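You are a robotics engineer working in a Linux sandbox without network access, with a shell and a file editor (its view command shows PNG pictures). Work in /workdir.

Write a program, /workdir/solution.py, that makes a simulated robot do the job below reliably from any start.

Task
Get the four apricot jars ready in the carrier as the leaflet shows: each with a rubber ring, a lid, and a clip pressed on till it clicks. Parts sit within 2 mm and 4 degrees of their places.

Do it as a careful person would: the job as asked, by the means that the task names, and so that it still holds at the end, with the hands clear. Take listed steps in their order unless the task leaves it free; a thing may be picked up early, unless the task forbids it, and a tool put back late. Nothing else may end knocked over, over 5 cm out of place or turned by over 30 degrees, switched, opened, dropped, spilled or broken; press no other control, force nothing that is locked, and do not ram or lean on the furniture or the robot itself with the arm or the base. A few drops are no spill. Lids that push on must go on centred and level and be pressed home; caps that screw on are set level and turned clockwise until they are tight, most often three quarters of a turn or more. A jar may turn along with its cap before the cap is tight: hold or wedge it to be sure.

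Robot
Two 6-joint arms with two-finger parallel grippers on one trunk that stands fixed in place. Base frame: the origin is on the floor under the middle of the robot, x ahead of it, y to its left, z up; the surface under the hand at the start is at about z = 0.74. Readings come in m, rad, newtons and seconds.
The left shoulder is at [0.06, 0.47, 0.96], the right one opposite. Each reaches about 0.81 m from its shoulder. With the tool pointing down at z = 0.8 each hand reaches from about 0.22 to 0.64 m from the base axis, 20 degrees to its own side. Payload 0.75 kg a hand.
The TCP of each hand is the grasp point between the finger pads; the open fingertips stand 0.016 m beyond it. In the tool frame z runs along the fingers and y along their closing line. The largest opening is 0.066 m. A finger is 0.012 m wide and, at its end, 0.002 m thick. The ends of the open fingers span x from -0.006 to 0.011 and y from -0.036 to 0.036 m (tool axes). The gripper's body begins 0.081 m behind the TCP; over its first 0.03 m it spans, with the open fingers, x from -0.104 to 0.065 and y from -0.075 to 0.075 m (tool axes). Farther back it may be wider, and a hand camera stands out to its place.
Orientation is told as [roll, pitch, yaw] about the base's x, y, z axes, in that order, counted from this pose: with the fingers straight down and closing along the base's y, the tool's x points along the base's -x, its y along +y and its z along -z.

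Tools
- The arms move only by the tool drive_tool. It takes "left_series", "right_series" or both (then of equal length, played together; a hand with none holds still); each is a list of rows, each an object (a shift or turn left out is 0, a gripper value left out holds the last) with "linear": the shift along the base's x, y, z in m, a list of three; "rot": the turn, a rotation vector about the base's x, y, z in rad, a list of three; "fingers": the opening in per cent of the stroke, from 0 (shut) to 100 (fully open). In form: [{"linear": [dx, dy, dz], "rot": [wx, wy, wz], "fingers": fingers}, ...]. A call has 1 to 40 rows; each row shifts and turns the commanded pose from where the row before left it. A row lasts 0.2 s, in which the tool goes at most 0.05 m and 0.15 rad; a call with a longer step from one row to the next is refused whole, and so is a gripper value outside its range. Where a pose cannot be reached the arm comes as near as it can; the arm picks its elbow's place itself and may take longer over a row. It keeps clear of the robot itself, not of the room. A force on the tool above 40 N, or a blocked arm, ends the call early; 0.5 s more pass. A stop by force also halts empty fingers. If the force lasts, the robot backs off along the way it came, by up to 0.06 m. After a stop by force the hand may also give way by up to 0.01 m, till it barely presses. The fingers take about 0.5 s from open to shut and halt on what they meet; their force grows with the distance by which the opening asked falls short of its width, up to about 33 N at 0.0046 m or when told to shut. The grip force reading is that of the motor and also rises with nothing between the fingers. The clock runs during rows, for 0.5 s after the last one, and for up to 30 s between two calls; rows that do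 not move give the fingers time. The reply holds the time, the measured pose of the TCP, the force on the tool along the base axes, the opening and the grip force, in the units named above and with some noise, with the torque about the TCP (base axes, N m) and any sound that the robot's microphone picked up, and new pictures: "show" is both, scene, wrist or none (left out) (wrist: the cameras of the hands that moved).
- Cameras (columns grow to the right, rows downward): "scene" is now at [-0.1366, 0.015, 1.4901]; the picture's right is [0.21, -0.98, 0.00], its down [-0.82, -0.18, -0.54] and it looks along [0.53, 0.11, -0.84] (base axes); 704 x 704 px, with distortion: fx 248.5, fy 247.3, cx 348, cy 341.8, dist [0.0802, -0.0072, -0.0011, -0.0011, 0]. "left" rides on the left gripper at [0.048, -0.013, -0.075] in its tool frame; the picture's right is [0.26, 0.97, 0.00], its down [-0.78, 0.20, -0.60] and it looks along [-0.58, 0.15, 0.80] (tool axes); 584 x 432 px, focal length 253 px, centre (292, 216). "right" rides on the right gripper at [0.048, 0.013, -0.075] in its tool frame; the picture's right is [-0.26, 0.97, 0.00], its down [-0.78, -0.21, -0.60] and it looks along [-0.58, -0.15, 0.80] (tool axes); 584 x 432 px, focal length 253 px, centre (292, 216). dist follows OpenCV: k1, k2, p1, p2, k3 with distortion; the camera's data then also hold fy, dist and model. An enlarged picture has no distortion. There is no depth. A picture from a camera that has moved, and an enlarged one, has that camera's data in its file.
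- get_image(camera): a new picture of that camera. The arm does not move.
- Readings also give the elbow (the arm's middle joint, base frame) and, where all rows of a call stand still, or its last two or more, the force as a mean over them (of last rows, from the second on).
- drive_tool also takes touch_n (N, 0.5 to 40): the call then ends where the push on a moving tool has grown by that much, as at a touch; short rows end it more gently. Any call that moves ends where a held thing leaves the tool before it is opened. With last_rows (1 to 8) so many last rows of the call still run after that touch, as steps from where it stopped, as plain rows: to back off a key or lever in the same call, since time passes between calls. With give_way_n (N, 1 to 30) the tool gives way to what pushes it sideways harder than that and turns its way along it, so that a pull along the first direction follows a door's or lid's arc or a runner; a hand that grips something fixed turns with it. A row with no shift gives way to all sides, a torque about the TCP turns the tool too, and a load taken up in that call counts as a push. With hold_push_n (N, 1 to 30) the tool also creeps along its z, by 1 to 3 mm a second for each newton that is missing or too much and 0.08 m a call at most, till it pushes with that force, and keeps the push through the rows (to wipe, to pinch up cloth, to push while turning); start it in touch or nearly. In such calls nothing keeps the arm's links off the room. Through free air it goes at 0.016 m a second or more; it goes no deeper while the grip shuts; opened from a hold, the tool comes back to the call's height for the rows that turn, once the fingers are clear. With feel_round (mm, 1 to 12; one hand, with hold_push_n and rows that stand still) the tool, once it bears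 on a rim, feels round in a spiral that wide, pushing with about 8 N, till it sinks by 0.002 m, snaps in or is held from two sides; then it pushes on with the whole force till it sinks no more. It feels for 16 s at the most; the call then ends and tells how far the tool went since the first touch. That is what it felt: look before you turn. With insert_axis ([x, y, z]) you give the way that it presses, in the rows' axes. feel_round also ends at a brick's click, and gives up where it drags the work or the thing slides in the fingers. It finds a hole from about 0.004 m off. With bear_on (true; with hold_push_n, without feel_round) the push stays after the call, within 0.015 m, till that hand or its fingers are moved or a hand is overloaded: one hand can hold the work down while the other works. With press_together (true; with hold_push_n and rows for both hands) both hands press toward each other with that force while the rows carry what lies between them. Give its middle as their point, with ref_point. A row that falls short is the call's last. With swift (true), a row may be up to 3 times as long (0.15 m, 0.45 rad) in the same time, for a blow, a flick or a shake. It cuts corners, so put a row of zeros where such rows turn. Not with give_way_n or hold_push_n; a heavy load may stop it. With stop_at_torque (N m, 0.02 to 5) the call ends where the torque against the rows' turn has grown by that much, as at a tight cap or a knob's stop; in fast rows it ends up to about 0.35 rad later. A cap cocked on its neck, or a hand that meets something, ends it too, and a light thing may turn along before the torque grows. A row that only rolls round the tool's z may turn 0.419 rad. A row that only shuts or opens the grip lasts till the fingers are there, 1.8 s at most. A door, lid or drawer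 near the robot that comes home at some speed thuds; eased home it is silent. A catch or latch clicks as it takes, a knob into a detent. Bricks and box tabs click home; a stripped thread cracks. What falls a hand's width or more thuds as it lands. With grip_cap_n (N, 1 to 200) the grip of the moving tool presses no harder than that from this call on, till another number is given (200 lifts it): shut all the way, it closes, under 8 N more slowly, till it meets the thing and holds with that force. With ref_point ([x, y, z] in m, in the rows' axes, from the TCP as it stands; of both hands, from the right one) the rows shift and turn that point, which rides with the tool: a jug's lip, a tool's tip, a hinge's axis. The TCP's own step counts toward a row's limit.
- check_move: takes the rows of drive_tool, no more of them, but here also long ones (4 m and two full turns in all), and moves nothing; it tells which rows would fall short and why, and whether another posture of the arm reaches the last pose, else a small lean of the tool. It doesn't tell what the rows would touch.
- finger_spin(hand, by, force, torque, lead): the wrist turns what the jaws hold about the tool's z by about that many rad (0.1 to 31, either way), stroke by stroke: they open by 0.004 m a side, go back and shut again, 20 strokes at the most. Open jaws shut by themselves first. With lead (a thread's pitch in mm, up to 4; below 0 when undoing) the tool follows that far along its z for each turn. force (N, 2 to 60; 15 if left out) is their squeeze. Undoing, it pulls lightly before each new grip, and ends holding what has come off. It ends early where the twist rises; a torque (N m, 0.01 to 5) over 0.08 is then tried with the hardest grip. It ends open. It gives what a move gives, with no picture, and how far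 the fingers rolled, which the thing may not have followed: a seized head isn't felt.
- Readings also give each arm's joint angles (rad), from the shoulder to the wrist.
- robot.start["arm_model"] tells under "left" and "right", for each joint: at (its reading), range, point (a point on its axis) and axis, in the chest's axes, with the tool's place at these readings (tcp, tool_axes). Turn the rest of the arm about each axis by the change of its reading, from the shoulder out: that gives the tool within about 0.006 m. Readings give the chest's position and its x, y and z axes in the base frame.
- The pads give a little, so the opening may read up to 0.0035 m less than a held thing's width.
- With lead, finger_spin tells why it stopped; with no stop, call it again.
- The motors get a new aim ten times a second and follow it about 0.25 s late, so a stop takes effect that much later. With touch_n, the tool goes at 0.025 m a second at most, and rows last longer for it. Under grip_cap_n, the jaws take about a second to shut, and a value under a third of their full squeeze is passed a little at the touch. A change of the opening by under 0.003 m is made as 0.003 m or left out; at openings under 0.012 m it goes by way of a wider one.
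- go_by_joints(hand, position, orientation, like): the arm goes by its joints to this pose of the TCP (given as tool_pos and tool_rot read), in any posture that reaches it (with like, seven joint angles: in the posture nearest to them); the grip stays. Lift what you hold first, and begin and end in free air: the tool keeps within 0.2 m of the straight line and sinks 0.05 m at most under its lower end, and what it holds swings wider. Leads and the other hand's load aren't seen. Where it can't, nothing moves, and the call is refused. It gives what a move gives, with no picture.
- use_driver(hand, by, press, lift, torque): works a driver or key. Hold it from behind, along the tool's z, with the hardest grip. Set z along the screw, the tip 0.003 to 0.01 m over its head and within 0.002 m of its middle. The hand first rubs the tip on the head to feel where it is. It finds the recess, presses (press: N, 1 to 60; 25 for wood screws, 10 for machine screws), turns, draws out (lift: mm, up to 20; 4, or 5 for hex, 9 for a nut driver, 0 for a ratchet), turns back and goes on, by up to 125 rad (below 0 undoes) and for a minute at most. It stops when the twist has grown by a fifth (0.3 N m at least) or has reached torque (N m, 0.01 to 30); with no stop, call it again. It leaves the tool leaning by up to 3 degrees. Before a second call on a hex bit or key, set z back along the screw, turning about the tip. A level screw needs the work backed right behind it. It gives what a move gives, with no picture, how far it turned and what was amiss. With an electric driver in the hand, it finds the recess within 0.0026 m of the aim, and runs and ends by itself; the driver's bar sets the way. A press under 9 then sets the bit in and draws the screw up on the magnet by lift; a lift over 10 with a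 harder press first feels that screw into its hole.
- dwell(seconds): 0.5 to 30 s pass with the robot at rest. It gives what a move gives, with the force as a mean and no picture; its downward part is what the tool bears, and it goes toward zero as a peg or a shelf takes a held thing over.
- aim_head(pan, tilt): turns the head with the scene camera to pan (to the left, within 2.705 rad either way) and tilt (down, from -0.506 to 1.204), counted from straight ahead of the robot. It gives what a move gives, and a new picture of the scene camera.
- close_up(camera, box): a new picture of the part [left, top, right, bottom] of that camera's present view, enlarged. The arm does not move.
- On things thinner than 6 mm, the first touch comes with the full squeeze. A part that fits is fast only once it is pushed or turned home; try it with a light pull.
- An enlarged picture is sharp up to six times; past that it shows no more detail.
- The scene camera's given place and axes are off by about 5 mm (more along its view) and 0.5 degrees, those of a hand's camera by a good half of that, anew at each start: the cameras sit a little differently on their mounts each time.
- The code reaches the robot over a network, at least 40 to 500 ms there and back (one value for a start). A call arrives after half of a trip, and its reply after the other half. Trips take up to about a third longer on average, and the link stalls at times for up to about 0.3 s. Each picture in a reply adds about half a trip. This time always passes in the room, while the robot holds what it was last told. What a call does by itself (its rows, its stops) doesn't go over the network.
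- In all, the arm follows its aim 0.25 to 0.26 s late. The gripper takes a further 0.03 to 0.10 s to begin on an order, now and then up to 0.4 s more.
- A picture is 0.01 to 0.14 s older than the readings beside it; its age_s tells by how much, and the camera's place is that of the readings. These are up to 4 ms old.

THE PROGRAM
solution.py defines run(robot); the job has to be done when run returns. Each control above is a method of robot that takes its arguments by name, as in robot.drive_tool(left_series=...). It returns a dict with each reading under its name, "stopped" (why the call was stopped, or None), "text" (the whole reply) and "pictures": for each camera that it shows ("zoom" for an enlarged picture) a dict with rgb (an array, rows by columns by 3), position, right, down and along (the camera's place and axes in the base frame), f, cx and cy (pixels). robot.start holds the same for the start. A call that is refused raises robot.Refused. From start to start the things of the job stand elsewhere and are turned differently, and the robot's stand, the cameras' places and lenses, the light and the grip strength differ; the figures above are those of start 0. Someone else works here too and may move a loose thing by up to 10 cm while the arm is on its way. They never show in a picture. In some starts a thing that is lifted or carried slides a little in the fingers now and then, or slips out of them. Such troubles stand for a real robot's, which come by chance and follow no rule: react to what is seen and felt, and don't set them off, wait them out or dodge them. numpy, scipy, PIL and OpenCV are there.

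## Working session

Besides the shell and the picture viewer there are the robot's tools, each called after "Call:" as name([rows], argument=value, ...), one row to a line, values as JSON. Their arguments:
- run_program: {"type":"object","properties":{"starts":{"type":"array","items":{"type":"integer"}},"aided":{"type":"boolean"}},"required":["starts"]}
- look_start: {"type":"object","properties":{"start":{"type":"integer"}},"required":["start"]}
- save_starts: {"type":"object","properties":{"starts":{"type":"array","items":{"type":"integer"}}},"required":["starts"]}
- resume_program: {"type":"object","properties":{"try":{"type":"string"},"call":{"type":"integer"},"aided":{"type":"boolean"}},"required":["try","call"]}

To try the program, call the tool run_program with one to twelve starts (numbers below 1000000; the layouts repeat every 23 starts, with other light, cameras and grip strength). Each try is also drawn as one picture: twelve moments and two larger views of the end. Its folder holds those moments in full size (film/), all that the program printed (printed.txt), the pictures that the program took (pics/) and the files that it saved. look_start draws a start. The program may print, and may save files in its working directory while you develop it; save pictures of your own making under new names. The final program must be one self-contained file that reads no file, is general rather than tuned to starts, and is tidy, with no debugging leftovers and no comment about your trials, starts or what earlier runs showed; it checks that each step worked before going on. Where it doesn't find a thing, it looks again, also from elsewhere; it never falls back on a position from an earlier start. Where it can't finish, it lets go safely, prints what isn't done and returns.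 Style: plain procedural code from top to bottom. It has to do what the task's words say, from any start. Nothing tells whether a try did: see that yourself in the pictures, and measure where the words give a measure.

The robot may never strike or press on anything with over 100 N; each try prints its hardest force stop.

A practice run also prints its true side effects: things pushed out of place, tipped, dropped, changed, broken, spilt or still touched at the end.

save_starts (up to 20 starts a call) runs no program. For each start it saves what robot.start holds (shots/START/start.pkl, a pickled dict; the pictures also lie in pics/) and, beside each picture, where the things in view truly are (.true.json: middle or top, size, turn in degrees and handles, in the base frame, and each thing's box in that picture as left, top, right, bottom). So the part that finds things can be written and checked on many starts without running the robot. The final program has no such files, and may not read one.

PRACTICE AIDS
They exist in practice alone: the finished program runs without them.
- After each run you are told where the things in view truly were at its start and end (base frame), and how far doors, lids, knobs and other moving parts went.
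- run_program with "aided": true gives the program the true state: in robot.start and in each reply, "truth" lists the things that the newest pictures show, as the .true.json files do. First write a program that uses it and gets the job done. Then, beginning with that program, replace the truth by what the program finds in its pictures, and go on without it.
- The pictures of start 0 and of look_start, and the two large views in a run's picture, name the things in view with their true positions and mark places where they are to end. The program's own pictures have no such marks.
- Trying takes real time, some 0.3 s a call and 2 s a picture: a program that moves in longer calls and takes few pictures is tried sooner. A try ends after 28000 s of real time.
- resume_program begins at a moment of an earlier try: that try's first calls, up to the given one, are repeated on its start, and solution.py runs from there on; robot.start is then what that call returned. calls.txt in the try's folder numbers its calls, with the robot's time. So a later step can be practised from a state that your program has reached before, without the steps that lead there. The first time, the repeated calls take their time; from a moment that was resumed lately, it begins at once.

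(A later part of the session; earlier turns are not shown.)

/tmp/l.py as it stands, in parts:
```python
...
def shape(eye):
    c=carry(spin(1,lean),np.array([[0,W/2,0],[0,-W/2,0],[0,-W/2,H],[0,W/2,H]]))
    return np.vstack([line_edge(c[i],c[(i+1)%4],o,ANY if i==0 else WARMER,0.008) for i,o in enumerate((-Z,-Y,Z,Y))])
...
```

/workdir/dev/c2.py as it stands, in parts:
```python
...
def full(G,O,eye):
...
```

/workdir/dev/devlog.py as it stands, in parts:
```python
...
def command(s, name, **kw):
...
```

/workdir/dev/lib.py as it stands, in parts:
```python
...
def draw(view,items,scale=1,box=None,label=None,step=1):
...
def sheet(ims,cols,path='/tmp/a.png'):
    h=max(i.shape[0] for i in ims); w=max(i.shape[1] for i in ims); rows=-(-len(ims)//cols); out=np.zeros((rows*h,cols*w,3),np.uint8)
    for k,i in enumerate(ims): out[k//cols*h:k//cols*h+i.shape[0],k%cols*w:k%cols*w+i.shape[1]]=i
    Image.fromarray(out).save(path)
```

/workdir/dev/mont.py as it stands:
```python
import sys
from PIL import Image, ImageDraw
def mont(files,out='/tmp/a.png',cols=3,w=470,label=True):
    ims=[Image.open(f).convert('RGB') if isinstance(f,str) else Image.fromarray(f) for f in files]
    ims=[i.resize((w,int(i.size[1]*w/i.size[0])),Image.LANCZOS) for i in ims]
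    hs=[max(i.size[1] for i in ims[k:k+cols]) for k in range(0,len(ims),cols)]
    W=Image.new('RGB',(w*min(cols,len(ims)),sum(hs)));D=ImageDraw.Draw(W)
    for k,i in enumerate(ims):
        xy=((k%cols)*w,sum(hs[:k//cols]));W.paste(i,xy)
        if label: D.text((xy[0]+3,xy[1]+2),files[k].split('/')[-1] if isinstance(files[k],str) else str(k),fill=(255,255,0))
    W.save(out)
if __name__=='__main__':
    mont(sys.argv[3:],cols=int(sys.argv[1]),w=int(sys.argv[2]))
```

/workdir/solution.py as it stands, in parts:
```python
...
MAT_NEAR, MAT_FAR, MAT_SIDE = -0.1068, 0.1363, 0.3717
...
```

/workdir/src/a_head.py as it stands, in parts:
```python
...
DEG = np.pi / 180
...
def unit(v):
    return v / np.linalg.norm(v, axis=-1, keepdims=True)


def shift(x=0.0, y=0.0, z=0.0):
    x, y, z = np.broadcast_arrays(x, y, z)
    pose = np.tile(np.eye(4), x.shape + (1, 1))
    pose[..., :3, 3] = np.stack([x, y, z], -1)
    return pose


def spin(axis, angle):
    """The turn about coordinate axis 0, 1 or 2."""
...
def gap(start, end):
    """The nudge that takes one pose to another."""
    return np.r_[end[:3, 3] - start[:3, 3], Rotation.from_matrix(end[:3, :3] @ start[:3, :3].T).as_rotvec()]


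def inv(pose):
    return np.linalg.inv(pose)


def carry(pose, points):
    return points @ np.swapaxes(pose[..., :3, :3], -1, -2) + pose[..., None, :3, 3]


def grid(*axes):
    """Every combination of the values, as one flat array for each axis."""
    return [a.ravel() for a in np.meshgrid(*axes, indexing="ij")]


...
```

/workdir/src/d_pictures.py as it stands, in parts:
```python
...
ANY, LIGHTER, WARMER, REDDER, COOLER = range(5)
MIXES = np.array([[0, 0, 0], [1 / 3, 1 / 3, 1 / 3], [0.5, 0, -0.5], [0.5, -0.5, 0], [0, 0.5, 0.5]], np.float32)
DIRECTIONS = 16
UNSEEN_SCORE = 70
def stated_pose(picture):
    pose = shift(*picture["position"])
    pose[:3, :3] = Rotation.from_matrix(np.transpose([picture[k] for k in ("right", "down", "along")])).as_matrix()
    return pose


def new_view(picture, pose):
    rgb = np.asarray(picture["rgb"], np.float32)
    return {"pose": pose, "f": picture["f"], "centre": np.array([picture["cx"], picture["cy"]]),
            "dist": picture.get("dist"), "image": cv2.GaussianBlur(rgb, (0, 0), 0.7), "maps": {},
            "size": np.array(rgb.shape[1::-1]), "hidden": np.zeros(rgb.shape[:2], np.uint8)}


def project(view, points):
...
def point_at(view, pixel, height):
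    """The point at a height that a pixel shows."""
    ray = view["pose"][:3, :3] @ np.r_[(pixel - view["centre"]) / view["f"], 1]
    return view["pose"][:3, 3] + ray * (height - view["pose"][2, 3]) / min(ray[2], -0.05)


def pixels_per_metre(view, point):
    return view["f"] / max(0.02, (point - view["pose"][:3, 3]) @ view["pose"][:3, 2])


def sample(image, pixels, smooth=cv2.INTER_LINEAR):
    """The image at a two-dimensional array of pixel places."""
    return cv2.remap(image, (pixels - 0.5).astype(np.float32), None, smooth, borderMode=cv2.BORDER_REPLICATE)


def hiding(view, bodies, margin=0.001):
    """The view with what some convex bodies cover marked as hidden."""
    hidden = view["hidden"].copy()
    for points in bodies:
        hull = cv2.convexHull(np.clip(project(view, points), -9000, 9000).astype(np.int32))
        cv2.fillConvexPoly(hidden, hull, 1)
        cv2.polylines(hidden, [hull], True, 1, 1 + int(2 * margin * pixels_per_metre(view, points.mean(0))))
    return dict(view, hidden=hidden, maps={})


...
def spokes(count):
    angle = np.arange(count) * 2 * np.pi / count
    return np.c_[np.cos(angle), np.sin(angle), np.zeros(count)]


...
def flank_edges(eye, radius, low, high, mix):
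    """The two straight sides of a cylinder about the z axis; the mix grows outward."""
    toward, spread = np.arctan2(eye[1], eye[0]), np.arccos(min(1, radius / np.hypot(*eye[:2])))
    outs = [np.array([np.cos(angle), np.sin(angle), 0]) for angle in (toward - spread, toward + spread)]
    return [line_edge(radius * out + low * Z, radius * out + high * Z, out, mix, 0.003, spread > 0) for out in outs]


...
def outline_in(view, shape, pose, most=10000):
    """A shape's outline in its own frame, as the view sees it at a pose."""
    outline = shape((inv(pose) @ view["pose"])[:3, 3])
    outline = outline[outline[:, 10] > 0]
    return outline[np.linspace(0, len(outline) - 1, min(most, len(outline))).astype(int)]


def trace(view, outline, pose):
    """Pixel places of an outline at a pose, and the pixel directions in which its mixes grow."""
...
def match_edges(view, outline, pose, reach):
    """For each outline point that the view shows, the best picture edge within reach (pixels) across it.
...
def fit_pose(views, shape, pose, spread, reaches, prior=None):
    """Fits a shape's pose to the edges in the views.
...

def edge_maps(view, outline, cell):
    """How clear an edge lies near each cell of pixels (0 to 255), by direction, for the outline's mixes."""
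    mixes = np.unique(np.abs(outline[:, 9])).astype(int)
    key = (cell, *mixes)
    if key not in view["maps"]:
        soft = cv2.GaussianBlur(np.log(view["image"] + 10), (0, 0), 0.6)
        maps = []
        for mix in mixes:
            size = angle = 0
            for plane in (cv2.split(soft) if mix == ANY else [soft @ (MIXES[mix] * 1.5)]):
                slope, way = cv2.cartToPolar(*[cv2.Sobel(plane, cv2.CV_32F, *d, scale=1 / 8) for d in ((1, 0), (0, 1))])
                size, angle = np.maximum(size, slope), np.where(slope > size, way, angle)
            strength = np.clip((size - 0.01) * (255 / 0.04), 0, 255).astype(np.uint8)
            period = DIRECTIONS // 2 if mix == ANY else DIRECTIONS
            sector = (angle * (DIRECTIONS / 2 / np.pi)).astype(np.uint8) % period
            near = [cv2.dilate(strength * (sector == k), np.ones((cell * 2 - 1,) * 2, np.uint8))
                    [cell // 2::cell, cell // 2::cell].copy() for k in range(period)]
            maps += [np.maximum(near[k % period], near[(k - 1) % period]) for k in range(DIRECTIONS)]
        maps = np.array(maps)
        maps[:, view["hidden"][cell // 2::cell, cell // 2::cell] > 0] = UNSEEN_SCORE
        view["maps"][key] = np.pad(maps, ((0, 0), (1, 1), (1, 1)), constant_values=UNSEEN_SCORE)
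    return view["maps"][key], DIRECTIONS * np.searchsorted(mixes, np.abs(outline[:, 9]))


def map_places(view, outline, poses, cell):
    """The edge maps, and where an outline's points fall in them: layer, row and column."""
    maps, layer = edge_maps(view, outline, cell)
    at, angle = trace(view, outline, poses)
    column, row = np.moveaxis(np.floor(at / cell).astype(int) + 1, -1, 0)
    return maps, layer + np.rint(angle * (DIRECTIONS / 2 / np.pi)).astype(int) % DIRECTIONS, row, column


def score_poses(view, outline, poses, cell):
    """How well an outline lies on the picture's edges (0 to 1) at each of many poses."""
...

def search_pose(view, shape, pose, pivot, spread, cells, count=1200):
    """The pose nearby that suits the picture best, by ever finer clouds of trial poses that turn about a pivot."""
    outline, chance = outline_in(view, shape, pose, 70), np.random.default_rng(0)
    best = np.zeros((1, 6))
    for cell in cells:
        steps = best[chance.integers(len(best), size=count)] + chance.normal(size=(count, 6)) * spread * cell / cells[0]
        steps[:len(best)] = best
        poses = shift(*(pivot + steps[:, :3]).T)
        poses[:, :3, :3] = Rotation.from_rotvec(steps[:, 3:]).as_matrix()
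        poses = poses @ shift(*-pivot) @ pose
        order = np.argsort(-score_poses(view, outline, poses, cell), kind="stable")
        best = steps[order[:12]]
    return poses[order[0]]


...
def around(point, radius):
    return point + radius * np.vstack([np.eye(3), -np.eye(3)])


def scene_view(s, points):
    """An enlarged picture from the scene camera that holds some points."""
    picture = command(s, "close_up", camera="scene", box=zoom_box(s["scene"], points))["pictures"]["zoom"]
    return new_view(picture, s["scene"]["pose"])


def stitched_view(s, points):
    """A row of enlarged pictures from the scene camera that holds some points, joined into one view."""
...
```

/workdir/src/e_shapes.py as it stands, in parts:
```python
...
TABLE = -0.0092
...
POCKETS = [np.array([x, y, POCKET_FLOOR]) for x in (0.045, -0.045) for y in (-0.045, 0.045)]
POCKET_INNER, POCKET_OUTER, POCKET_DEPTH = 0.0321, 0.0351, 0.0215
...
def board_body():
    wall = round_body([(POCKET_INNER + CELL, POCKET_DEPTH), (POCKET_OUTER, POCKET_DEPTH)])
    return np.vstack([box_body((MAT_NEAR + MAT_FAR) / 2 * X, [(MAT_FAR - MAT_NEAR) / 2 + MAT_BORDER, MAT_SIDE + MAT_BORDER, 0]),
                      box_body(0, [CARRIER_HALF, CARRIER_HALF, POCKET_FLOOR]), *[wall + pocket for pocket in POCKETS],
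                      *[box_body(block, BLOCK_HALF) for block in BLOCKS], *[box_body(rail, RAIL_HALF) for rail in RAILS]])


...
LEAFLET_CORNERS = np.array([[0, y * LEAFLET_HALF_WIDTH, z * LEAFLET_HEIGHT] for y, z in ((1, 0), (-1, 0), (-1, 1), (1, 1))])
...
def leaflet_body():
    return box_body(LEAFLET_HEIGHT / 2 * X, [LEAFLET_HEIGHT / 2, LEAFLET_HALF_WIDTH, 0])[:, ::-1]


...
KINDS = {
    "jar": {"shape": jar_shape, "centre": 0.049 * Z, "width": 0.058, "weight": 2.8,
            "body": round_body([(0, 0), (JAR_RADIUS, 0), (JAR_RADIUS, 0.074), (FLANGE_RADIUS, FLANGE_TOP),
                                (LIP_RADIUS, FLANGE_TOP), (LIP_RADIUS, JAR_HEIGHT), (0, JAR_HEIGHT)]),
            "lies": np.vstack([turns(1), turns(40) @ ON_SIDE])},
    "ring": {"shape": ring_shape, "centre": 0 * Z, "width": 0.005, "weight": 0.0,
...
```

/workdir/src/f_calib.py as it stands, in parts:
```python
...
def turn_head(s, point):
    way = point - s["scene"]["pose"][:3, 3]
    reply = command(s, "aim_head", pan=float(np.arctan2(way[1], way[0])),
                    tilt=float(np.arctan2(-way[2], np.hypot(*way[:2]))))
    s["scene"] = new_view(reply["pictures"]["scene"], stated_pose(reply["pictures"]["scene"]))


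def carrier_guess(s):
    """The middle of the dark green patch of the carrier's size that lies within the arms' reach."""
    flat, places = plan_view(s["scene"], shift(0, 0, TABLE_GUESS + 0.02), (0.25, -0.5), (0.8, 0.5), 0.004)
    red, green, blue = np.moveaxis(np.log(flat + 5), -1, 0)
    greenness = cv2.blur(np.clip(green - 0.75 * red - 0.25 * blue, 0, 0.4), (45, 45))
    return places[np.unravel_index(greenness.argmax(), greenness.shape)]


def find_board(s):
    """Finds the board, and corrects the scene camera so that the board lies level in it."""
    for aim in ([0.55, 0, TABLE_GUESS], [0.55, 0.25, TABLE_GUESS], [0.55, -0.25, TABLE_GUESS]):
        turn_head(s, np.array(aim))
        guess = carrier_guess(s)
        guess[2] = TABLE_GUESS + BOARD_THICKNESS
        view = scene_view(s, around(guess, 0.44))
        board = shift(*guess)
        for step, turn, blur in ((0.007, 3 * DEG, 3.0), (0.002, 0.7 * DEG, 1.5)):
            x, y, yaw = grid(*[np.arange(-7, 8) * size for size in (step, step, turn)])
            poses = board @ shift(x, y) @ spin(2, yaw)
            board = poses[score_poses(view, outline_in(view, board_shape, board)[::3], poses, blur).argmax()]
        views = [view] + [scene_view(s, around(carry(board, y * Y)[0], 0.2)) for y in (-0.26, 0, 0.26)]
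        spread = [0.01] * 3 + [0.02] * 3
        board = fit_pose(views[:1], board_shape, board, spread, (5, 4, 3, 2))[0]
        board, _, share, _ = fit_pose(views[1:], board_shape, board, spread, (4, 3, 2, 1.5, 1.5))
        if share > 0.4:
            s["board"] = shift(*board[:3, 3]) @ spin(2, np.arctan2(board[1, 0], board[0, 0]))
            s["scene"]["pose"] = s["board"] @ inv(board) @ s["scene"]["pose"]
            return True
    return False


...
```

```bash
cd /workdir; mkdir -p dev/src_old2; cp src/*.py dev/src_old2/; git -C /workdir status >/dev/null 2>&1 || true
rm src/f_calib.py
cat > src/f_scene.py <<'E'


# ---------------------------------------------------------------- the relief: how high things stand over the table

RELIEF_CORNER, RELIEF_SIZE = np.array([0.1, -0.8]), np.array([600, 1070])
MARGINS = (0.0015, 0.0045, 0.012)


def cells_of(points):
    cells = ((points[..., :2] - RELIEF_CORNER) / CELL).astype(np.int32).clip(0, RELIEF_SIZE - 1)
    return cells[..., 0], cells[..., 1]


def heaped(heights, bodies):
    heights = heights.copy()
    for points in bodies:
        np.maximum.at(heights, cells_of(points), points[:, 2].astype(np.float32))
    return heights


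def body_of(thing):
    return carry(thing["pose"], KINDS[thing["kind"]]["body"])


def centre_of(thing):
    return carry(thing["pose"], KINDS[thing["kind"]]["centre"])[0]


def relief_of(s, without=None):
    """The heights of all but one thing, widened by each of the margins."""
    heights = heaped(s["ground"], [body_of(thing) for thing in s["things"] if thing is not without])
    discs = [cv2.getStructuringElement(cv2.MORPH_ELLIPSE, (2 * round(margin / CELL) + 1,) * 2) for margin in MARGINS]
    return np.stack([cv2.dilate(heights, disc) for disc in discs], -1)


def clearance(relief, poses, points):
    """How far a body stays above the relief at each pose, for each of the margins."""
    parts = np.array_split(poses, 1 + len(poses) * len(points) // 100000)
    return np.vstack([(world[..., 2:] - relief[cells_of(world)]).min(1) for world in (carry(part, points) for part in parts)])


def rested(s, thing, eye):
    """The thing's pose, slid along the line of sight until it rests on the ground."""
    way = unit(centre_of(thing) - eye)
    poses = shift(*np.outer(way, np.arange(-0.04, 0.0401, 0.001))) @ thing["pose"]
    free = clearance(s["ground"][..., None], poses, KINDS[thing["kind"]]["body"][::5])[:, 0] > -0.001
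    return poses[np.flatnonzero(free)[-1]] if free.any() and not free[-1] else None


# ---------------------------------------------------------------- finding the board and what stands around it

TABLE_GUESS = 0.74
SURVEYED = np.array([[x, y, z] for x, z in ((-0.29, 0), (0.30, 0.06)) for y in (-0.52, 0.60)])


def plan_view(view, height):
    """A view laid flat at a height: the logarithms of red, green and blue, and the place of each relief cell."""
    places = np.stack(grid(*[low + (np.arange(0, size, 2) + 1) * CELL for low, size in zip(RELIEF_CORNER, RELIEF_SIZE)],
                           [height]), -1).reshape(*RELIEF_SIZE // 2, 3)
    return *cv2.split(np.log(sample(view["image"], project(view, places)) + 5)), places


def turn_head(s, point):
    way = point - s["scene"]["pose"][:3, 3]
    picture = command(s, "aim_head", pan=float(np.arctan2(way[1], way[0])),
                      tilt=float(np.arctan2(-way[2], np.hypot(*way[:2]))))["pictures"]["scene"]
    s["scene"] = new_view(picture, stated_pose(picture))


def carrier_guess(s):
    """The middle of the dark green patch of the carrier's size that lies within the arms' reach."""
    red, green, blue, places = plan_view(s["scene"], TABLE_GUESS + 0.02)
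    greenness = cv2.blur(np.clip(green - 0.75 * red - 0.25 * blue, 0, 0.4), (60, 60))
    greenness *= (np.abs(places[..., :2] - [0.52, 0]) < [0.28, 0.5]).all(-1)
    return places[np.unravel_index(greenness.argmax(), greenness.shape)] * [1, 1, 0] + (TABLE_GUESS - TABLE) * Z


def search_level(view, shape, pose, steps, cell):
    """The best of a grid of level shifts and turns of a pose."""
    x, y, yaw = grid(*[np.arange(-count, count + 1) * step for step, count in steps])
    poses = shift(*(pose[:3, 3] + np.c_[x, y, 0 * x]).T) @ spin(2, yaw) @ shift(*-pose[:3, 3]) @ pose
    return poses[score_poses(view, outline_in(view, shape, pose, 200), poses, cell).argmax()]


def find_board(s):
    """Finds the board, and corrects the scene camera so that the board lies level in it."""
    for aim in ([0.55, 0, TABLE_GUESS], [0.55, 0.25, TABLE_GUESS], [0.55, -0.25, TABLE_GUESS]):
        turn_head(s, np.array(aim))
        board = shift(*carrier_guess(s))
        wide = scene_view(s, around(board[:3, 3], 0.44))
        board = search_level(wide, board_shape, board, [(0.007, 7), (0.007, 7), (2 * DEG, 8)], 4)
        board = search_level(wide, board_shape, board, [(0.002, 5), (0.002, 5), (0.5 * DEG, 5)], 2)
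        spread = [0.01] * 3 + [0.02] * 3
        board = fit_pose([wide], board_shape, board, spread, (5, 4, 3, 2))[0]
        board, _, share, _ = fit_pose([stitched_view(s, carry(board, SURVEYED))], board_shape, board, spread, (4, 3, 2, 1.5, 1.5))
        if share > 0.4:
            s["board"] = shift(*board[:3, 3]) @ spin(2, np.arctan2(board[1, 0], board[0, 0]))
            s["scene"]["pose"] = wide["pose"] = s["board"] @ inv(board) @ s["scene"]["pose"]
            s["leaflet"], s["cloth"] = find_leaflet(s, wide), find_cloth(s)
            lay_ground(s)
            return True
    return False


def find_leaflet(s, view):
    """The leaflet that leans behind the board."""
    pose = s["board"] @ shift(MAT_FAR + 0.04, 0, TABLE) @ spin(1, LEAFLET_LEAN)
    pose = search_level(view, leaflet_shape, pose, [(0.006, 6), (0.006, 25), (2 * DEG, 3)], 3)
    return fit_pose([view], leaflet_shape, pose, [0.01, 0.01, 0.0005, 0.002, 0.02, 0.05], (4, 3, 2, 1.5))[0]


def find_cloth(s):
    """Points on a heap over each large red patch on the table."""
    table = s["board"][2, 3] + TABLE
    red, green, blue, places = plan_view(s["scene"], table)
    patch = ((red - green) - (green - blue) > 0.35).astype(np.uint8)
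    patch = cv2.morphologyEx(cv2.morphologyEx(patch, cv2.MORPH_OPEN, np.ones((7, 7))), cv2.MORPH_CLOSE, np.ones((5, 5)))
    places[..., 2] += np.minimum(0.008 + 2.5 * CELL * cv2.distanceTransform(patch, cv2.DIST_L2, 3), 0.08)
    return places[patch > 0]


def lay_ground(s):
    table = np.full(RELIEF_SIZE, s["board"][2, 3] + TABLE, np.float32)
    s["ground"] = heaped(table, [carry(s["board"], board_body()), carry(s["leaflet"], leaflet_body()), s["cloth"]])


# ---------------------------------------------------------------- finding the parts

def sweep(view, kind, height, region, cell):
    """Slides a kind of part, in all the ways it may lie, over a region of a view; gives likely poses, best first."""
    model, found = KINDS[kind], []
    side = max(8, round(0.09 * view["f"] / cell))
    lies = model["lies"] @ shift(*-model["centre"])
    lifts = height - carry(lies, model["body"][::7])[..., 2].min(1)
    maps = edge_maps(view, model["shape"](Z), cell)[0]
    pad = side + round(0.07 * pixels_per_metre(view, region.mean(0)) / cell)
    windows = np.lib.stride_tricks.sliding_window_view(
        np.pad(maps, ((0, 0), (pad, pad), (pad, pad)), "edge"), (side, side), (1, 2))
    corners = np.clip(project(view, region), 0, view["size"]) / cell + 1
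    busy = maps.max(0) > 2 * UNSEEN_SCORE
    for left, top in zip(*grid(*[np.arange(int(low), high, side, int) for low, high in zip(corners.min(0), corners.max(0))])):
        if busy[max(0, top - side // 4):top + side * 5 // 4, max(0, left - side // 4):left + side * 5 // 4].sum() < 40:
            continue
        pixel, scores = (np.array([left, top]) + side // 2 - 0.5) * cell, []
        for lie, lift in zip(lies, lifts):
            pose = shift(*point_at(view, pixel, lift)) @ lie
            _, layer, row, column = map_places(view, outline_in(view, model["shape"], pose, 60), pose, cell)
            row, column = [np.clip(at + pad - side // 2, 0, size - 1) for at, size in zip((row, column), windows.shape[1:])]
            scores.append(windows[layer, row, column].sum(0, np.float32) / (255 * len(layer)))
        best, which = np.max(scores, 0), np.argmax(scores, 0)
        for row, column in np.argwhere((best >= cv2.dilate(best, np.ones((7, 7)))) & (best > 0.35)):
            spot = point_at(view, (np.array([left + column, top + row]) - 0.5) * cell, lifts[which[row, column]])
            found.append((best[row, column], shift(*spot) @ lies[which[row, column]]))
    return sorted(found, key=lambda item: -item[0])


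def refined(view, kind, pose, slack=1.0):
    """The pose nearby that suits the view best, and how well it does (0 to 1)."""
    model = KINDS[kind]
    pivot = carry(pose, model["centre"])[0]
    cell = max(2, round(0.0015 * slack * pixels_per_metre(view, pivot)))
    spread = slack * np.array([0.002] * 3 + [0.08] * 3)
    pose = search_pose(view, model["shape"], pose, pivot, spread, sorted({cell, (cell + 1) // 2, 2, 1})[::-1], 500)
    pose, _, share, hits = fit_pose([view], model["shape"], pose, 2 * spread, (2, 1.5, 1.5))
    return pose, share, hits
E
cat > /tmp/t1.py <<'E'
exec(open('/workdir/dev/lib.py').read())
import time
cv2.setNumThreads(1)
def load(k):
    d=pickle.load(open(f'/workdir/dev/data/s{k}.pkl','rb'))
    s={'scene':new_view(d['scene'],d['pose']),'board':d['board'],'things':[]}
    wide=new_view(d['wide'],d['pose'])
    s['leaflet'],s['cloth']=find_leaflet(s,wide),find_cloth(s); lay_ground(s)
    return d,s,new_view(d['pic'],d['pose']),wide
E
cat > /tmp/t2.py <<'E'
exec(open('/tmp/t1.py').read())
ims=[]
for k in range(23):
    t=time.time(); d,s,v,wide=load(k)
    g=carrier_guess(s); b=shift(*g)
    b=search_level(wide, board_shape, b, [(0.007, 7), (0.007, 7), (2 * DEG, 8)], 4)
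    b=search_level(wide, board_shape, b, [(0.002, 5), (0.002, 5), (0.5 * DEG, 5)], 2)
    L=inv(s['board'])@s['leaflet']; c=carry(inv(s['board']),s['cloth'])
    print(k,np.round(gap(s['board'],b)*1000)[[0,1,5]],np.round(gap(shift()@spin(1,30*DEG),L)*1000),len(c),np.round(c.min(0)*1000),np.round(c.max(0)*1000),'%.1f'%(time.time()-t))
    if k<6: ims.append(cv2.resize(cv2.applyColorMap(np.clip((s['ground']-0.735)*2500,0,255).astype(np.uint8),cv2.COLORMAP_JET)[::-1,::-1],None,fx=0.5,fy=0.5))
sheet(ims,3)
E
python3 /tmp/t2.py
```

```text
0 [4. 0. 0.] [179. -15.  -9.  -0.  -7. -14.] 3439 [  -9. -602.    2.] [ 222. -404.   71.] 0.5
1 [-0. -1. -3.] [182. -10.  -9.  -1.  -4.  18.] 3658 [ -13. -606.    2.] [ 227. -402.   71.] 0.3
2 [-14.   0.  16.] [169.   6.  -9.   0.  -8.  14.] 3343 [  -9. -601.    2.] [ 213. -403.   71.] 0.4
3 [-1.  1.  6.] [179.  28.  -9.   0.  -4.  -9.] 3546 [  -9. -602.    2.] [ 225. -401.   71.] 0.3
4 [-3.  1. -9.] [187.   5.  -9.  -1.  -8.  -1.] 3566 [ -11. -604.    2.] [ 226. -403.   71.] 0.3
5 [-2.  1. -8.] [178.   5.  -9.   0.  -8. -37.] 3535 [  -9. -601.    2.] [ 225. -400.   71.] 0.3
6 [-7.  2.  7.] [171.  -6.  -9.  -0.  -2.   5.] 3620 [ -12. -606.    2.] [ 228. -401.   71.] 0.3
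7 [-8.  2.  3.] [172. -36.  -9.  -0.  -6. -29.] 3534 [ -11. -602.    2.] [ 224. -401.   71.] 0.3
8 [-0.  1.  2.] [172. -62.  -9.  -0.  -7.  -5.] 3632 [ -10. -604.    2.] [ 227. -400.   71.] 0.3
9 [-8. -1. -8.] [173.  -6.  -9.   0.  -5. -25.] 3541 [ -11. -601.    2.] [ 226. -401.   71.] 0.3
10 [ 2. -0. -2.] [175.  22.  -9.  -0.  -7.   5.] 3595 [ -10. -604.    2.] [ 227. -401.   71.] 0.3
11 [-5.  1.  1.] [168. -42.  -9.   0.  -7.  21.] 3435 [ -11. -603.    2.] [ 217. -403.   71.] 0.3
12 [0. 2. 1.] [ 168. -104.   -9.   -0.   -3.    4.] 3626 [ -12. -602.    2.] [ 228. -401.   71.] 0.3
13 [0. 1. 3.] [163.  -0.  -9.  -1.  -4.   1.] 3633 [ -12. -604.    2.] [ 228. -400.   71.] 0.3
14 [-1.  1.  1.] [176.  20.  -9.  -0.  -7.  -5.] 3708 [ -13. -607.    2.] [ 230. -400.   71.] 0.3
15 [ 6. -0. -2.] [163.  -0.  -9.  -0.  -6.   0.] 3557 [ -10. -603.    2.] [ 227. -402.   71.] 0.3
16 [-7.  1. -7.] [163.  -0.  -9.  -0.  -6.  -0.] 3443 [  -9. -602.    2.] [ 222. -403.   71.] 0.3
17 [-3.  1.  4.] [183. -38.  -9.  -0.  -5.  13.] 3620 [ -10. -604.    2.] [ 227. -400.   71.] 0.3
18 [-6.  1. 11.] [171. -38.  -9.  -0.  -6. -33.] 3545 [ -10. -604.    2.] [ 224. -403.   71.] 0.4
19 [2. 3. 5.] [179.  -4.  -9.   0.  -6.   3.] 3487 [  -8. -601.    2.] [ 223. -403.   71.] 0.3
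20 [ 0.  1. -2.] [169. -10.  -9.  -1.  -5.  25.] 3640 [ -10. -604.    2.] [ 227. -403.   71.] 0.3
21 [-4.  0.  7.] [175. -34.  -9.  -1.  -2.  52.] 3542 [ -11. -604.    2.] [ 223. -403.   71.] 0.3
22 [ 2.  2. 10.] [170.  33.  -9.  -0.  -8.  14.] 3547 [  -9. -601.    2.] [ 225. -403.   71.] 0.3
```

View /tmp/a.png

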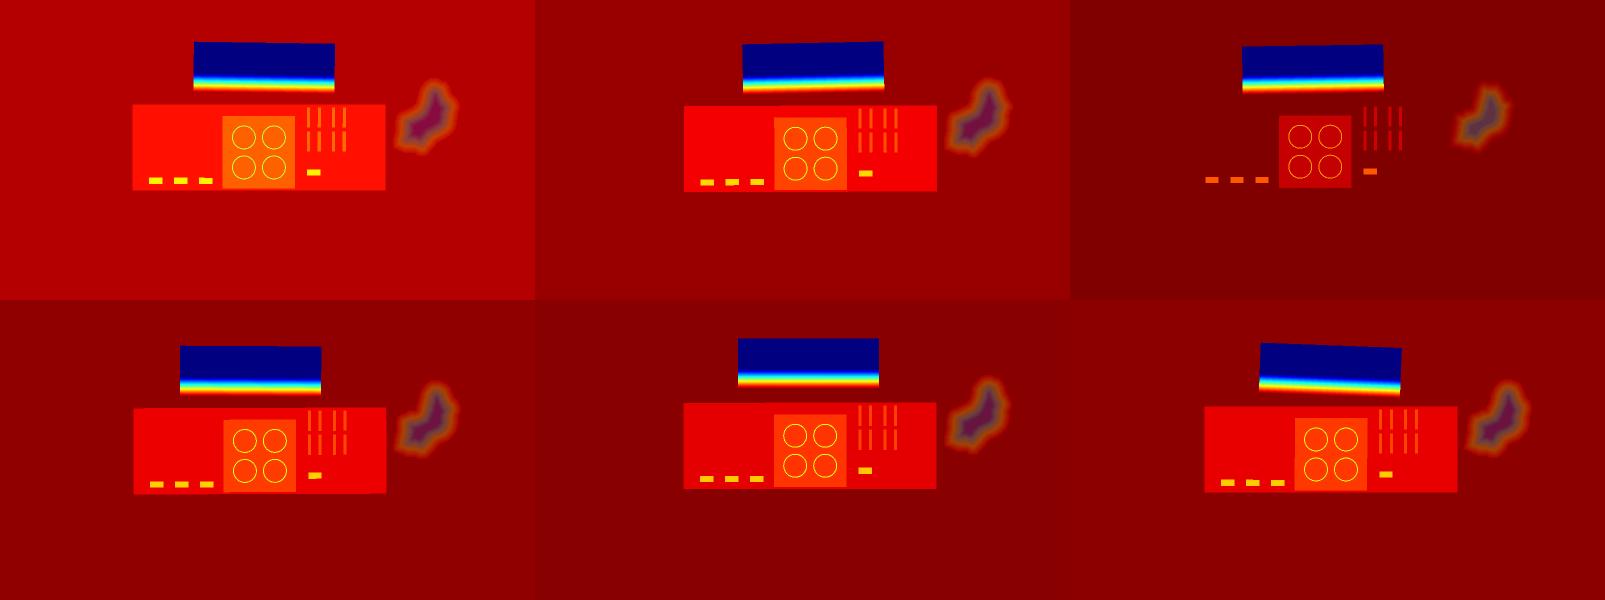

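```bash
cd /workdir; cat > /tmp/t3.py <<'E'
exec(open('/tmp/t1.py').read())
NAMES={'jar':'apricot','ring':'ring','lid':'lid','clip':'clip'}
def tr(d,kind): return [carry(d['board'],np.array(t['centre'])-[0.54,d['cy'],0.749])[0] for t in d['truth'] if NAMES[kind] in t['name'] and 'carrier' not in t['name']]
for k in map(int,sys.argv[1:]):
    d,s,v,wide=load(k)
    v=hiding(v,[carry(s['leaflet'],LEAFLET_CORNERS),s['cloth']*[1,1,0]+(s['board'][2,3]+TABLE)*Z])
    region=carry(s['board'],SURVEYED)
    for kind in KINDS:
        t=time.time(); C=sweep(v,kind,s['board'][2,3],region,2); t1=time.time()-t
        T=tr(d,kind); out=[]; kept=[]
        for sc,p in C:
            c=carry(p,KINDS[kind]['centre'])[0]
            if any(np.linalg.norm(c-x)<0.012 for x in kept): continue
            kept.append(c)
            if len(kept)>9: break
            p2,share,hits=refined(v,kind,p)
            s1=score_poses(v,outline_in(v,KINDS[kind]['shape'],p2),p2[None],1)[0]
            r=rested(s,dict(kind=kind,pose=p2),v['pose'][:3,3])
            c=carry(p2 if r is None else r,KINDS[kind]['centre'])[0]; e=min(np.linalg.norm(c-x) for x in T)
            out.append('%s%d/%d/%d%s'%('*' if e<0.012 else '',sc*100,s1*100,share*100,'(%.0f)'%(e*1000) if e<0.03 else ''))
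        print(k,kind,len(C),'%.1f %.1f'%(t1,time.time()-t-t1),' '.join(out))
        v['maps'].clear()
E
python3 /tmp/t3.py 0 2 5 6
```

```text
0 jar 1209 1.9 0.3 *97/82/76(0) *96/85/77(1) 88/71/61(26) *86/75/60(2) *86/70/69(1) 76/61/60 73/50/45(13) 70/48/46(17) 68/41/49
0 ring 42 0.5 0.2 *100/100/93(2) *100/97/92(2) *100/100/98(2) *100/100/92(2) *48/95/56(1) 42/20/23 41/28/25 40/38/92 40/27/25
0 lid 629 0.4 0.2 *100/95/96(1) *100/82/67(4) *100/97/91(1) 98/75/48 97/80/50 96/82/56 95/93/76 95/72/54 *95/77/88(2)
0 clip 1471 3.0 0.2 *93/76/83(3) 82/45/51 82/67/77 *81/74/67(2) *80/70/74(1) 80/40/45 80/33/53 80/56/59 80/47/57
2 jar 1317 1.9 0.4 *89/69/67(0) *84/66/55(1) *83/78/78(1) *82/72/69(1) 77/62/50 72/68/42(14) 72/56/56(22) 71/42/54 69/38/37
2 ring 37 0.5 0.2 *100/98/95(2) *100/100/98(2) *100/100/97(2) *100/98/95(2) 42/30/28 41/39/92 *40/47/37(5) 39/26/22 39/37/50
2 lid 686 0.3 0.2 100/81/52 *100/94/95(1) *100/94/96(1) *100/82/71(4) *98/92/91(0) 98/85/47 96/91/77 95/82/55 92/85/85
2 clip 1623 2.7 0.2 *90/75/83(3) 87/80/77 81/39/65 81/48/51 81/35/57 81/57/42 80/48/47 80/33/47 79/37/49
5 jar 1055 1.7 0.3 92/72/57(25) *87/77/70(0) 86/77/66(19) 86/75/58 *81/79/77(1) *80/74/64(2) 79/52/47(19) *75/68/64(6) 69/70/56
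5 ring 45 0.5 0.1 *100/98/90(2) *100/100/91(2) *100/96/93(2) *100/100/96(2) *46/73/71(4) 40/39/70 40/28/27 40/38/84 39/25/22
5 lid 592 0.3 0.2 *100/97/96(0) *100/82/63(10) *100/92/95(1) *100/97/97(2) *100/94/94(1) 98/81/47 97/86/42 97/78/62 96/83/56
5 clip 1391 2.6 0.2 92/79/89 *90/65/82(0) 80/34/55 80/51/65 79/42/54 79/53/46 *79/57/79(8) 78/60/66 78/42/55
6 jar 1138 1.8 0.3 *90/78/72(0) 87/67/51 *83/66/63(1) 80/72/60 *78/54/56(1) 75/59/53(18) 69/50/56(18) 68/49/41(22) 67/59/46
6 ring 41 0.5 0.1 *100/97/93(3) *100/100/97(2) *100/100/95(2) *100/98/96(2) 43/32/31 41/34/34 41/28/26 41/38/59 41/40/66
6 lid 524 0.3 0.2 100/77/55 *100/92/96(1) *100/94/97(1) *100/96/91(1) 97/73/52 *95/81/85(1) 95/79/81 94/81/53 94/77/52
6 clip 1421 2.6 0.2 *96/89/86(3) *94/77/89(3) 83/52/65 *83/68/79(1) 81/73/81 80/58/63 80/45/55 79/49/56 79/63/54<string>:369: RuntimeWarning: divide by zero encountered in scalar divide
```

```bash
cd /workdir; python3 - <<'E'
import re
p='src/d_pictures.py'; t=open(p).read()
t=t.replace("    return dict(view, hidden=hidden, maps={})","    return dict(view, hidden=hidden)")
a=t.index("def edge_maps"); b=t.index("def search_pose")
t=t[:a]+'''def edge_maps(view, mixes, cell):
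    """How clear an edge lies near each cell of pixels (0 to 255), for each mix and direction."""
    key = (cell, *mixes)
    if key not in view["maps"]:
        soft = cv2.GaussianBlur(np.log(view["image"] + 10), (0, 0), 0.6)
        maps = []
        for mix in mixes:
            size = angle = 0
            for plane in (cv2.split(soft) if mix == ANY else [soft @ (MIXES[mix] * 1.5)]):
                slope, way = cv2.cartToPolar(*[cv2.Sobel(plane, cv2.CV_32F, *d, scale=1 / 8) for d in ((1, 0), (0, 1))])
                size, angle = np.maximum(size, slope), np.where(slope > size, way, angle)
            strength = np.clip((size - 0.01) * (255 / 0.04), 0, 255).astype(np.uint8)
            period = DIRECTIONS // 2 if mix == ANY else DIRECTIONS
            sector = (angle * (DIRECTIONS / 2 / np.pi)).astype(np.uint8) % period
            near = [cv2.dilate(strength * (sector == k), np.ones((cell * 2 - 1,) * 2, np.uint8))
                    [cell // 2::cell, cell // 2::cell].copy() for k in range(period)]
            maps += [np.maximum(near[k % period], near[(k - 1) % period]) for k in range(DIRECTIONS)]
        view["maps"][key] = np.array(maps)
    return view["maps"][key]


def mixes_of(outline):
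    return np.unique(np.abs(outline[:, 9])).astype(int)


def map_places(view, outline, poses, mixes, cell):
    """Where an outline's points fall in the edge maps: layer, row and column."""
    at, angle = trace(view, outline, poses)
    column, row = np.moveaxis(np.floor(at / cell).astype(int), -1, 0)
    sector = np.rint(angle * (DIRECTIONS / 2 / np.pi)).astype(int) % DIRECTIONS
    return DIRECTIONS * np.searchsorted(mixes, np.abs(outline[:, 9])) + sector, row, column


def score_poses(view, outline, poses, cell):
    """How well an outline lies on the picture's edges (0 to 1) at each of many poses."""
    mixes, scores = mixes_of(outline), []
    maps, hidden = edge_maps(view, mixes, cell), view["hidden"][cell // 2::cell, cell // 2::cell]
    for part in np.array_split(poses, 1 + len(poses) * len(outline) // 30000):
        layer, row, column = map_places(view, outline, part, mixes, cell)
        inside = row.clip(0, maps.shape[1] - 1), column.clip(0, maps.shape[2] - 1)
        seen = (inside[0] == row) & (inside[1] == column) & (hidden[inside] == 0)
        scores.append(np.where(seen, maps[layer, *inside], UNSEEN_SCORE).mean(1) / 255)
    return np.concatenate(scores)


'''+t[b:]
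t=t.replace("np.arccos(min(1, radius / np.hypot(*eye[:2])))","")
open(p,'w').write(t)
p='src/e_shapes.py'; t=open(p).read()
open(p,'w').write(t)
E
grep -n "toward, spread" src/d_pictures.py
sed -i 's/toward, spread = np.arctan2(eye\[1\], eye\[0\]), $/toward, spread = np.arctan2(eye[1], eye[0]), np.arccos(radius \/ max(radius, np.hypot(*eye[:2])))/' src/d_pictures.py; grep -n "toward, spread" src/d_pictures.py
python3 - <<'E'
p='/workdir/src/f_scene.py'; t=open(p).read()
a=t.index("def sweep")
t=t[:a]+'''def sweep(view, kind, height, region, cell):
    """Slides a kind of part, in all the ways it may lie, over a region of a view; gives likely poses, best first."""
    model, found = KINDS[kind], []
    lies, mixes = model["lies"] @ shift(*-model["centre"]), mixes_of(model["shape"](Z))
    lifts = height - carry(lies, model["body"][::7])[..., 2].min(1)
    side = max(8, round(0.09 * view["f"] / cell))
    pad = side + round(0.07 * pixels_per_metre(view, region.mean(0)) / cell)
    maps = np.where(view["hidden"][cell // 2::cell, cell // 2::cell], UNSEEN_SCORE, edge_maps(view, mixes, cell))
    busy = maps.max(0) > 2 * UNSEEN_SCORE
    maps = np.pad(maps, ((0, 0), (pad, pad), (pad, pad)), constant_values=UNSEEN_SCORE)
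    windows = np.lib.stride_tricks.sliding_window_view(maps, (side, side), (1, 2))
    corners = np.clip(project(view, region), 0, view["size"]) / cell
    for left, top in zip(*grid(*[range(int(low), int(high), side) for low, high in zip(corners.min(0), corners.max(0))])):
        if busy[max(0, top - side // 4):top + side * 5 // 4, max(0, left - side // 4):left + side * 5 // 4].sum() < 40:
            continue
        pixel, scores = (np.array([left, top]) + side // 2 + 0.5) * cell, []
        for lie, lift in zip(lies, lifts):
            pose = shift(*point_at(view, pixel, lift)) @ lie
            layer, row, column = map_places(view, outline_in(view, model["shape"], pose, 60), pose, mixes, cell)
            row, column = [np.clip(at + pad - side // 2, 0, size - 1) for at, size in zip((row, column), windows.shape[1:])]
            scores.append(windows[layer, row, column].sum(0, np.float32) / (255 * len(layer)))
        best, which = np.max(scores, 0), np.argmax(scores, 0)
        for row, column in np.argwhere((best >= cv2.dilate(best, np.ones((7, 7)))) & (best > 0.45)):
            spot = point_at(view, (np.array([left + column, top + row]) + 0.5) * cell, lifts[which[row, column]])
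            found.append((best[row, column], shift(*spot) @ lies[which[row, column]]))
    return [pose for _, pose in sorted(found, key=lambda item: -item[0])]


def merit(view, kind, pose):
    """How clearly a view shows a part at a pose (0 to 1)."""
    outline = outline_in(view, KINDS[kind]["shape"], pose)
    _, _, offsets, shown = match_edges(view, outline, pose, 1.5)
    share = ((np.abs(offsets) < 0.9).sum() + UNSEEN_SCORE / 255 * (len(outline) - shown)) / len(outline)
    return (share + score_poses(view, outline, pose[None], 1)[0]) / 2


def refined(view, kind, pose, slack=1.0):
    """The pose nearby that suits the view best."""
    model = KINDS[kind]
    pivot = carry(pose, model["centre"])[0]
    cell = max(2, round(0.0015 * slack * pixels_per_metre(view, pivot)))
    spread = slack * np.array([0.002] * 3 + [0.08] * 3)
    pose = search_pose(view, model["shape"], pose, pivot, spread, sorted({cell, (cell + 1) // 2, 2, 1})[::-1], 500)
    return fit_pose([view], model["shape"], pose, 2 * spread, (2, 1.5, 1.5))[0]


def discover(s, view, kind, region, count):
    """Up to so many parts of a kind in a view, the clearest first, each hiding what lies behind it."""
    poses, tried, things = sweep(view, kind, s["board"][2, 3], region, 2)[:400], [], []
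    for _ in range(count):
        scores = [score_poses(view, outline_in(view, KINDS[kind]["shape"], pose, 60), pose[None], 2)[0] for pose in poses]
        order = np.argsort(scores)[::-1]
        tried += [refined(view, kind, poses[k]) for k in order[:12]]
        poses = [poses[k] for k in order[12:]]
        merits = [merit(view, kind, pose) for pose in tried]
        if not tried:
            break
        things.append({"kind": kind, "pose": tried.pop(np.argmax(merits)), "merit": max(merits)})
        view = hiding(view, [body_of(things[-1])], -0.001)
    return things, view
'''
t=t.replace("hiding(view, [body_of(things[-1])], -0.001)","hiding(view, [body_of(things[-1])], 0)")
open(p,'w').write(t)
E
cat > /tmp/t3.py <<'E'
exec(open('/tmp/t1.py').read())
NAMES={'jar':'apricot','ring':'ring','lid':'lid','clip':'clip'}
def tr(d,kind): return [carry(d['board'],np.array(t['centre'])-[0.54,d['cy'],0.749])[0] for t in d['truth'] if NAMES[kind] in t['name'] and 'carrier' not in t['name']]
for k in map(int,sys.argv[1:]):
    d,s,v,wide=load(k); t=time.time()
    v=hiding(v,[carry(s['leaflet'],LEAFLET_CORNERS),s['cloth']*[1,1,0]+(s['board'][2,3]+TABLE)*Z,carry(s['board'],np.vstack([0.035*spokes(12)+p+h*Z for p in POCKETS for h in (0,POCKET_DEPTH)]))])
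    region=carry(s['board'],SURVEYED); line=[]
    for kind in ('ring','jar','lid','clip'):
        F,_=discover(s,v,kind,region,5); v=hiding(v,[body_of(x) for x in F[:4]])
        T=tr(d,kind); out=[]
        for x in F:
            r=rested(s,x,v['pose'][:3,3])
            c=carry(x['pose'] if r is None else r,KINDS[kind]['centre'])[0]; e=min(np.linalg.norm(c-y) for y in T)
            cb=carry(inv(s['board']),c)[0]*1000
            out.append('%d%s'%(x['merit']*100,('' if e<0.005 else '~%.0f'%(e*1000)) if e<0.025 else '(%d,%d)'%tuple(cb[:2])))
        if kind!='ring' or F[3]['merit']<0.85 or F[4:] and F[4]['merit']>0.5: line.append(kind+' '+' '.join(out))
        v['maps'].clear()
    print(k,' | '.join(line),'%.0fs'%(time.time()-t),flush=True)
E
python3 /tmp/t3.py $(seq 0 11) > /tmp/o1 & python3 /tmp/t3.py $(seq 12 22) > /tmp/o2; wait; cat /tmp/o1 /tmp/o2
```

```text
92:    toward, spread = np.arctan2(eye[1], eye[0]), 
92:    toward, spread = np.arctan2(eye[1], eye[0]), np.arccos(radius / max(radius, np.hypot(*eye[:2])))
0 jar 81 79 71 68 49(132,704) | lid 95 94 83 72 61(225,714) | clip 79 72(-179,-217) 72 70 71(396,828) 11s
1 jar 86 80 75 72 50(294,-743) | lid 96 94 92 87 60(305,595) | clip 82 76 74 71(244,759) 66(-113,-148) 10s
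2 jar 78 71 69 62 46(162,744) | lid 95 95 91 77 57(247,754) | clip 79 79(-139,-165) 66 65 64(106,646) 10s
3 jar 84 81 80 71 44(132,704) | lid 100 98 97 70~9 60(226,752) | clip 85(-58,-165) 81 74 68(247,708) 67(246,797) 10s
4 jar 78 74 71(2,205) 70 48(286,-779) | lid 96 91 88 87 66(316,593) | clip 81(-58,-165) 79 75 69(319,-734) 66(310,599) 9s
5 jar 79 73 70 65(2,206) 49(135,773) | lid 97 96 94 93 60(169,733) | clip 84(-58,-165) 74 70 68~8 68(101,587) 10s
6 jar 76 66(155,351) 58 53(39,337) 43(-111,-162) | lid 96 94 93 82 65(9,320) | clip 88 84 76(-193,50) 73 73(253,752) 9s
7 jar 73 73 67(3,206) 68 49(273,-793) | lid 97 94 94 92 59(214,822) | clip 81 69(-86,-133) 71(316,-755) 66 66(249,804) 10s
8 jar 77 77 74 67~15 47(180,748) | lid 97 96 97 96 65(227,734) | clip 69 74(-120,-165) 68 68(247,798) 71 10s
9 jar 77 74 73 67 49(161,726) | lid 99 98 97 96 62(175,678) | clip 70 67 66 65(-133,-211) 64(107,626) 11s
10 jar 76~18 69 63(10,302) 57(288,-758) 56 | lid 94 94 74 61(-17,286) 61~11 | clip 79 76(-137,-159) 72 68 63(254,591) 10s
11 jar 75 68 68 64~23 59(291,-767) | lid 98 96 94 93 59(247,781) | clip 85 71(248,805) 70 69(348,-756) 69(256,751) 10s
12 jar 79 65~24 64~20 64 49(46,728) | lid 96 96 95 72 58(175,703) | clip 70(-208,-160) 70 68 75 61(100,634) 11s
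13 jar 80 75 71 62~7 56(295,-766) | lid 99 99 96 96 61(168,728) | clip 83 71(-110,-141) 64 63 63(312,-751) 10s
14 jar 85 76 73 63(3,205) 49(298,-741) | lid 97 97 96 95 61(322,591) | clip 81 73(-157,71) 72 70(329,-713) 67 10s
15 jar 82 76 67(65,387) 52 48(164,775) | lid 99 93 92 91 64(313,595) | clip 76(-89,-165) 72 64 74(394,858) 60 11s
16 jar 84 78 76(5,205) 74 49(132,754) | lid 96 94 91 89 59(314,602) | clip 72 70(331,-718) 66 63(-170,-184) 62(254,734) 11s
17 jar 80 77 75 71~12 53(294,-769) | lid 97 93 86 77 62(248,810) | clip 82 73(-151,-150) 62 67(322,-738) 64(110,661) 11s
18 jar 79 67 67 65 48(132,724) | lid 94 92 91 88 61(249,832) | clip 73 71 69(-186,-186) 68(257,786) 65 10s
19 jar 75 74~20 68(-3,218) 59~7 49(1,-58) | lid 97 94 94 94 63(-31,203) | clip 74 70 68(-195,37) 88 63(63,-401) 8s
20 jar 87 82 79 64 46(289,-717) | lid 97 89 81 76~10 68(320,610) | clip 78(-58,-165) 77 70(314,609) 68 67(324,-717) 9s
21 jar 76 75 73 69 45(295,-719) | lid 95 94 94 92 62(168,767) | clip 79 71 71(337,-725) 68(333,-697) 67(253,683) 10s
22 jar 75 70 69 67 45(125,671) | lid 99 99 97 94 60(213,714) | clip 84(-58,-165) 58~9 61(108,639) 56 57(97,782) 10s
```

```bash
cd /workdir; cat > /tmp/t4.py <<'E'
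exec(open('/tmp/t1.py').read())
ims=[]
for k in map(int,sys.argv[2:]):
    d,s,v,wide=load(k); kind=sys.argv[1]
    v=hiding(v,[carry(s['leaflet'],LEAFLET_CORNERS),s['cloth']*[1,1,0]+(s['board'][2,3]+TABLE)*Z,carry(s['board'],np.vstack([0.035*spokes(12)+p+h*Z for p in POCKETS for h in (0,POCKET_DEPTH)]))])
    F,_=discover(s,v,kind,carry(s['board'],SURVEYED),4)
    c=project(v,carry(s['board'],np.array([0.03,0.3,0.05])))[0]
    ims.append(draw(v,[(KINDS[kind]['shape'],x['pose']) for x in F],1.6,np.r_[c-[210,150],c+[210,150]],k))
sheet(ims,3)
E
python3 /tmp/t4.py jar 4 6 10 12 15 16
```

```text
(no output)
```

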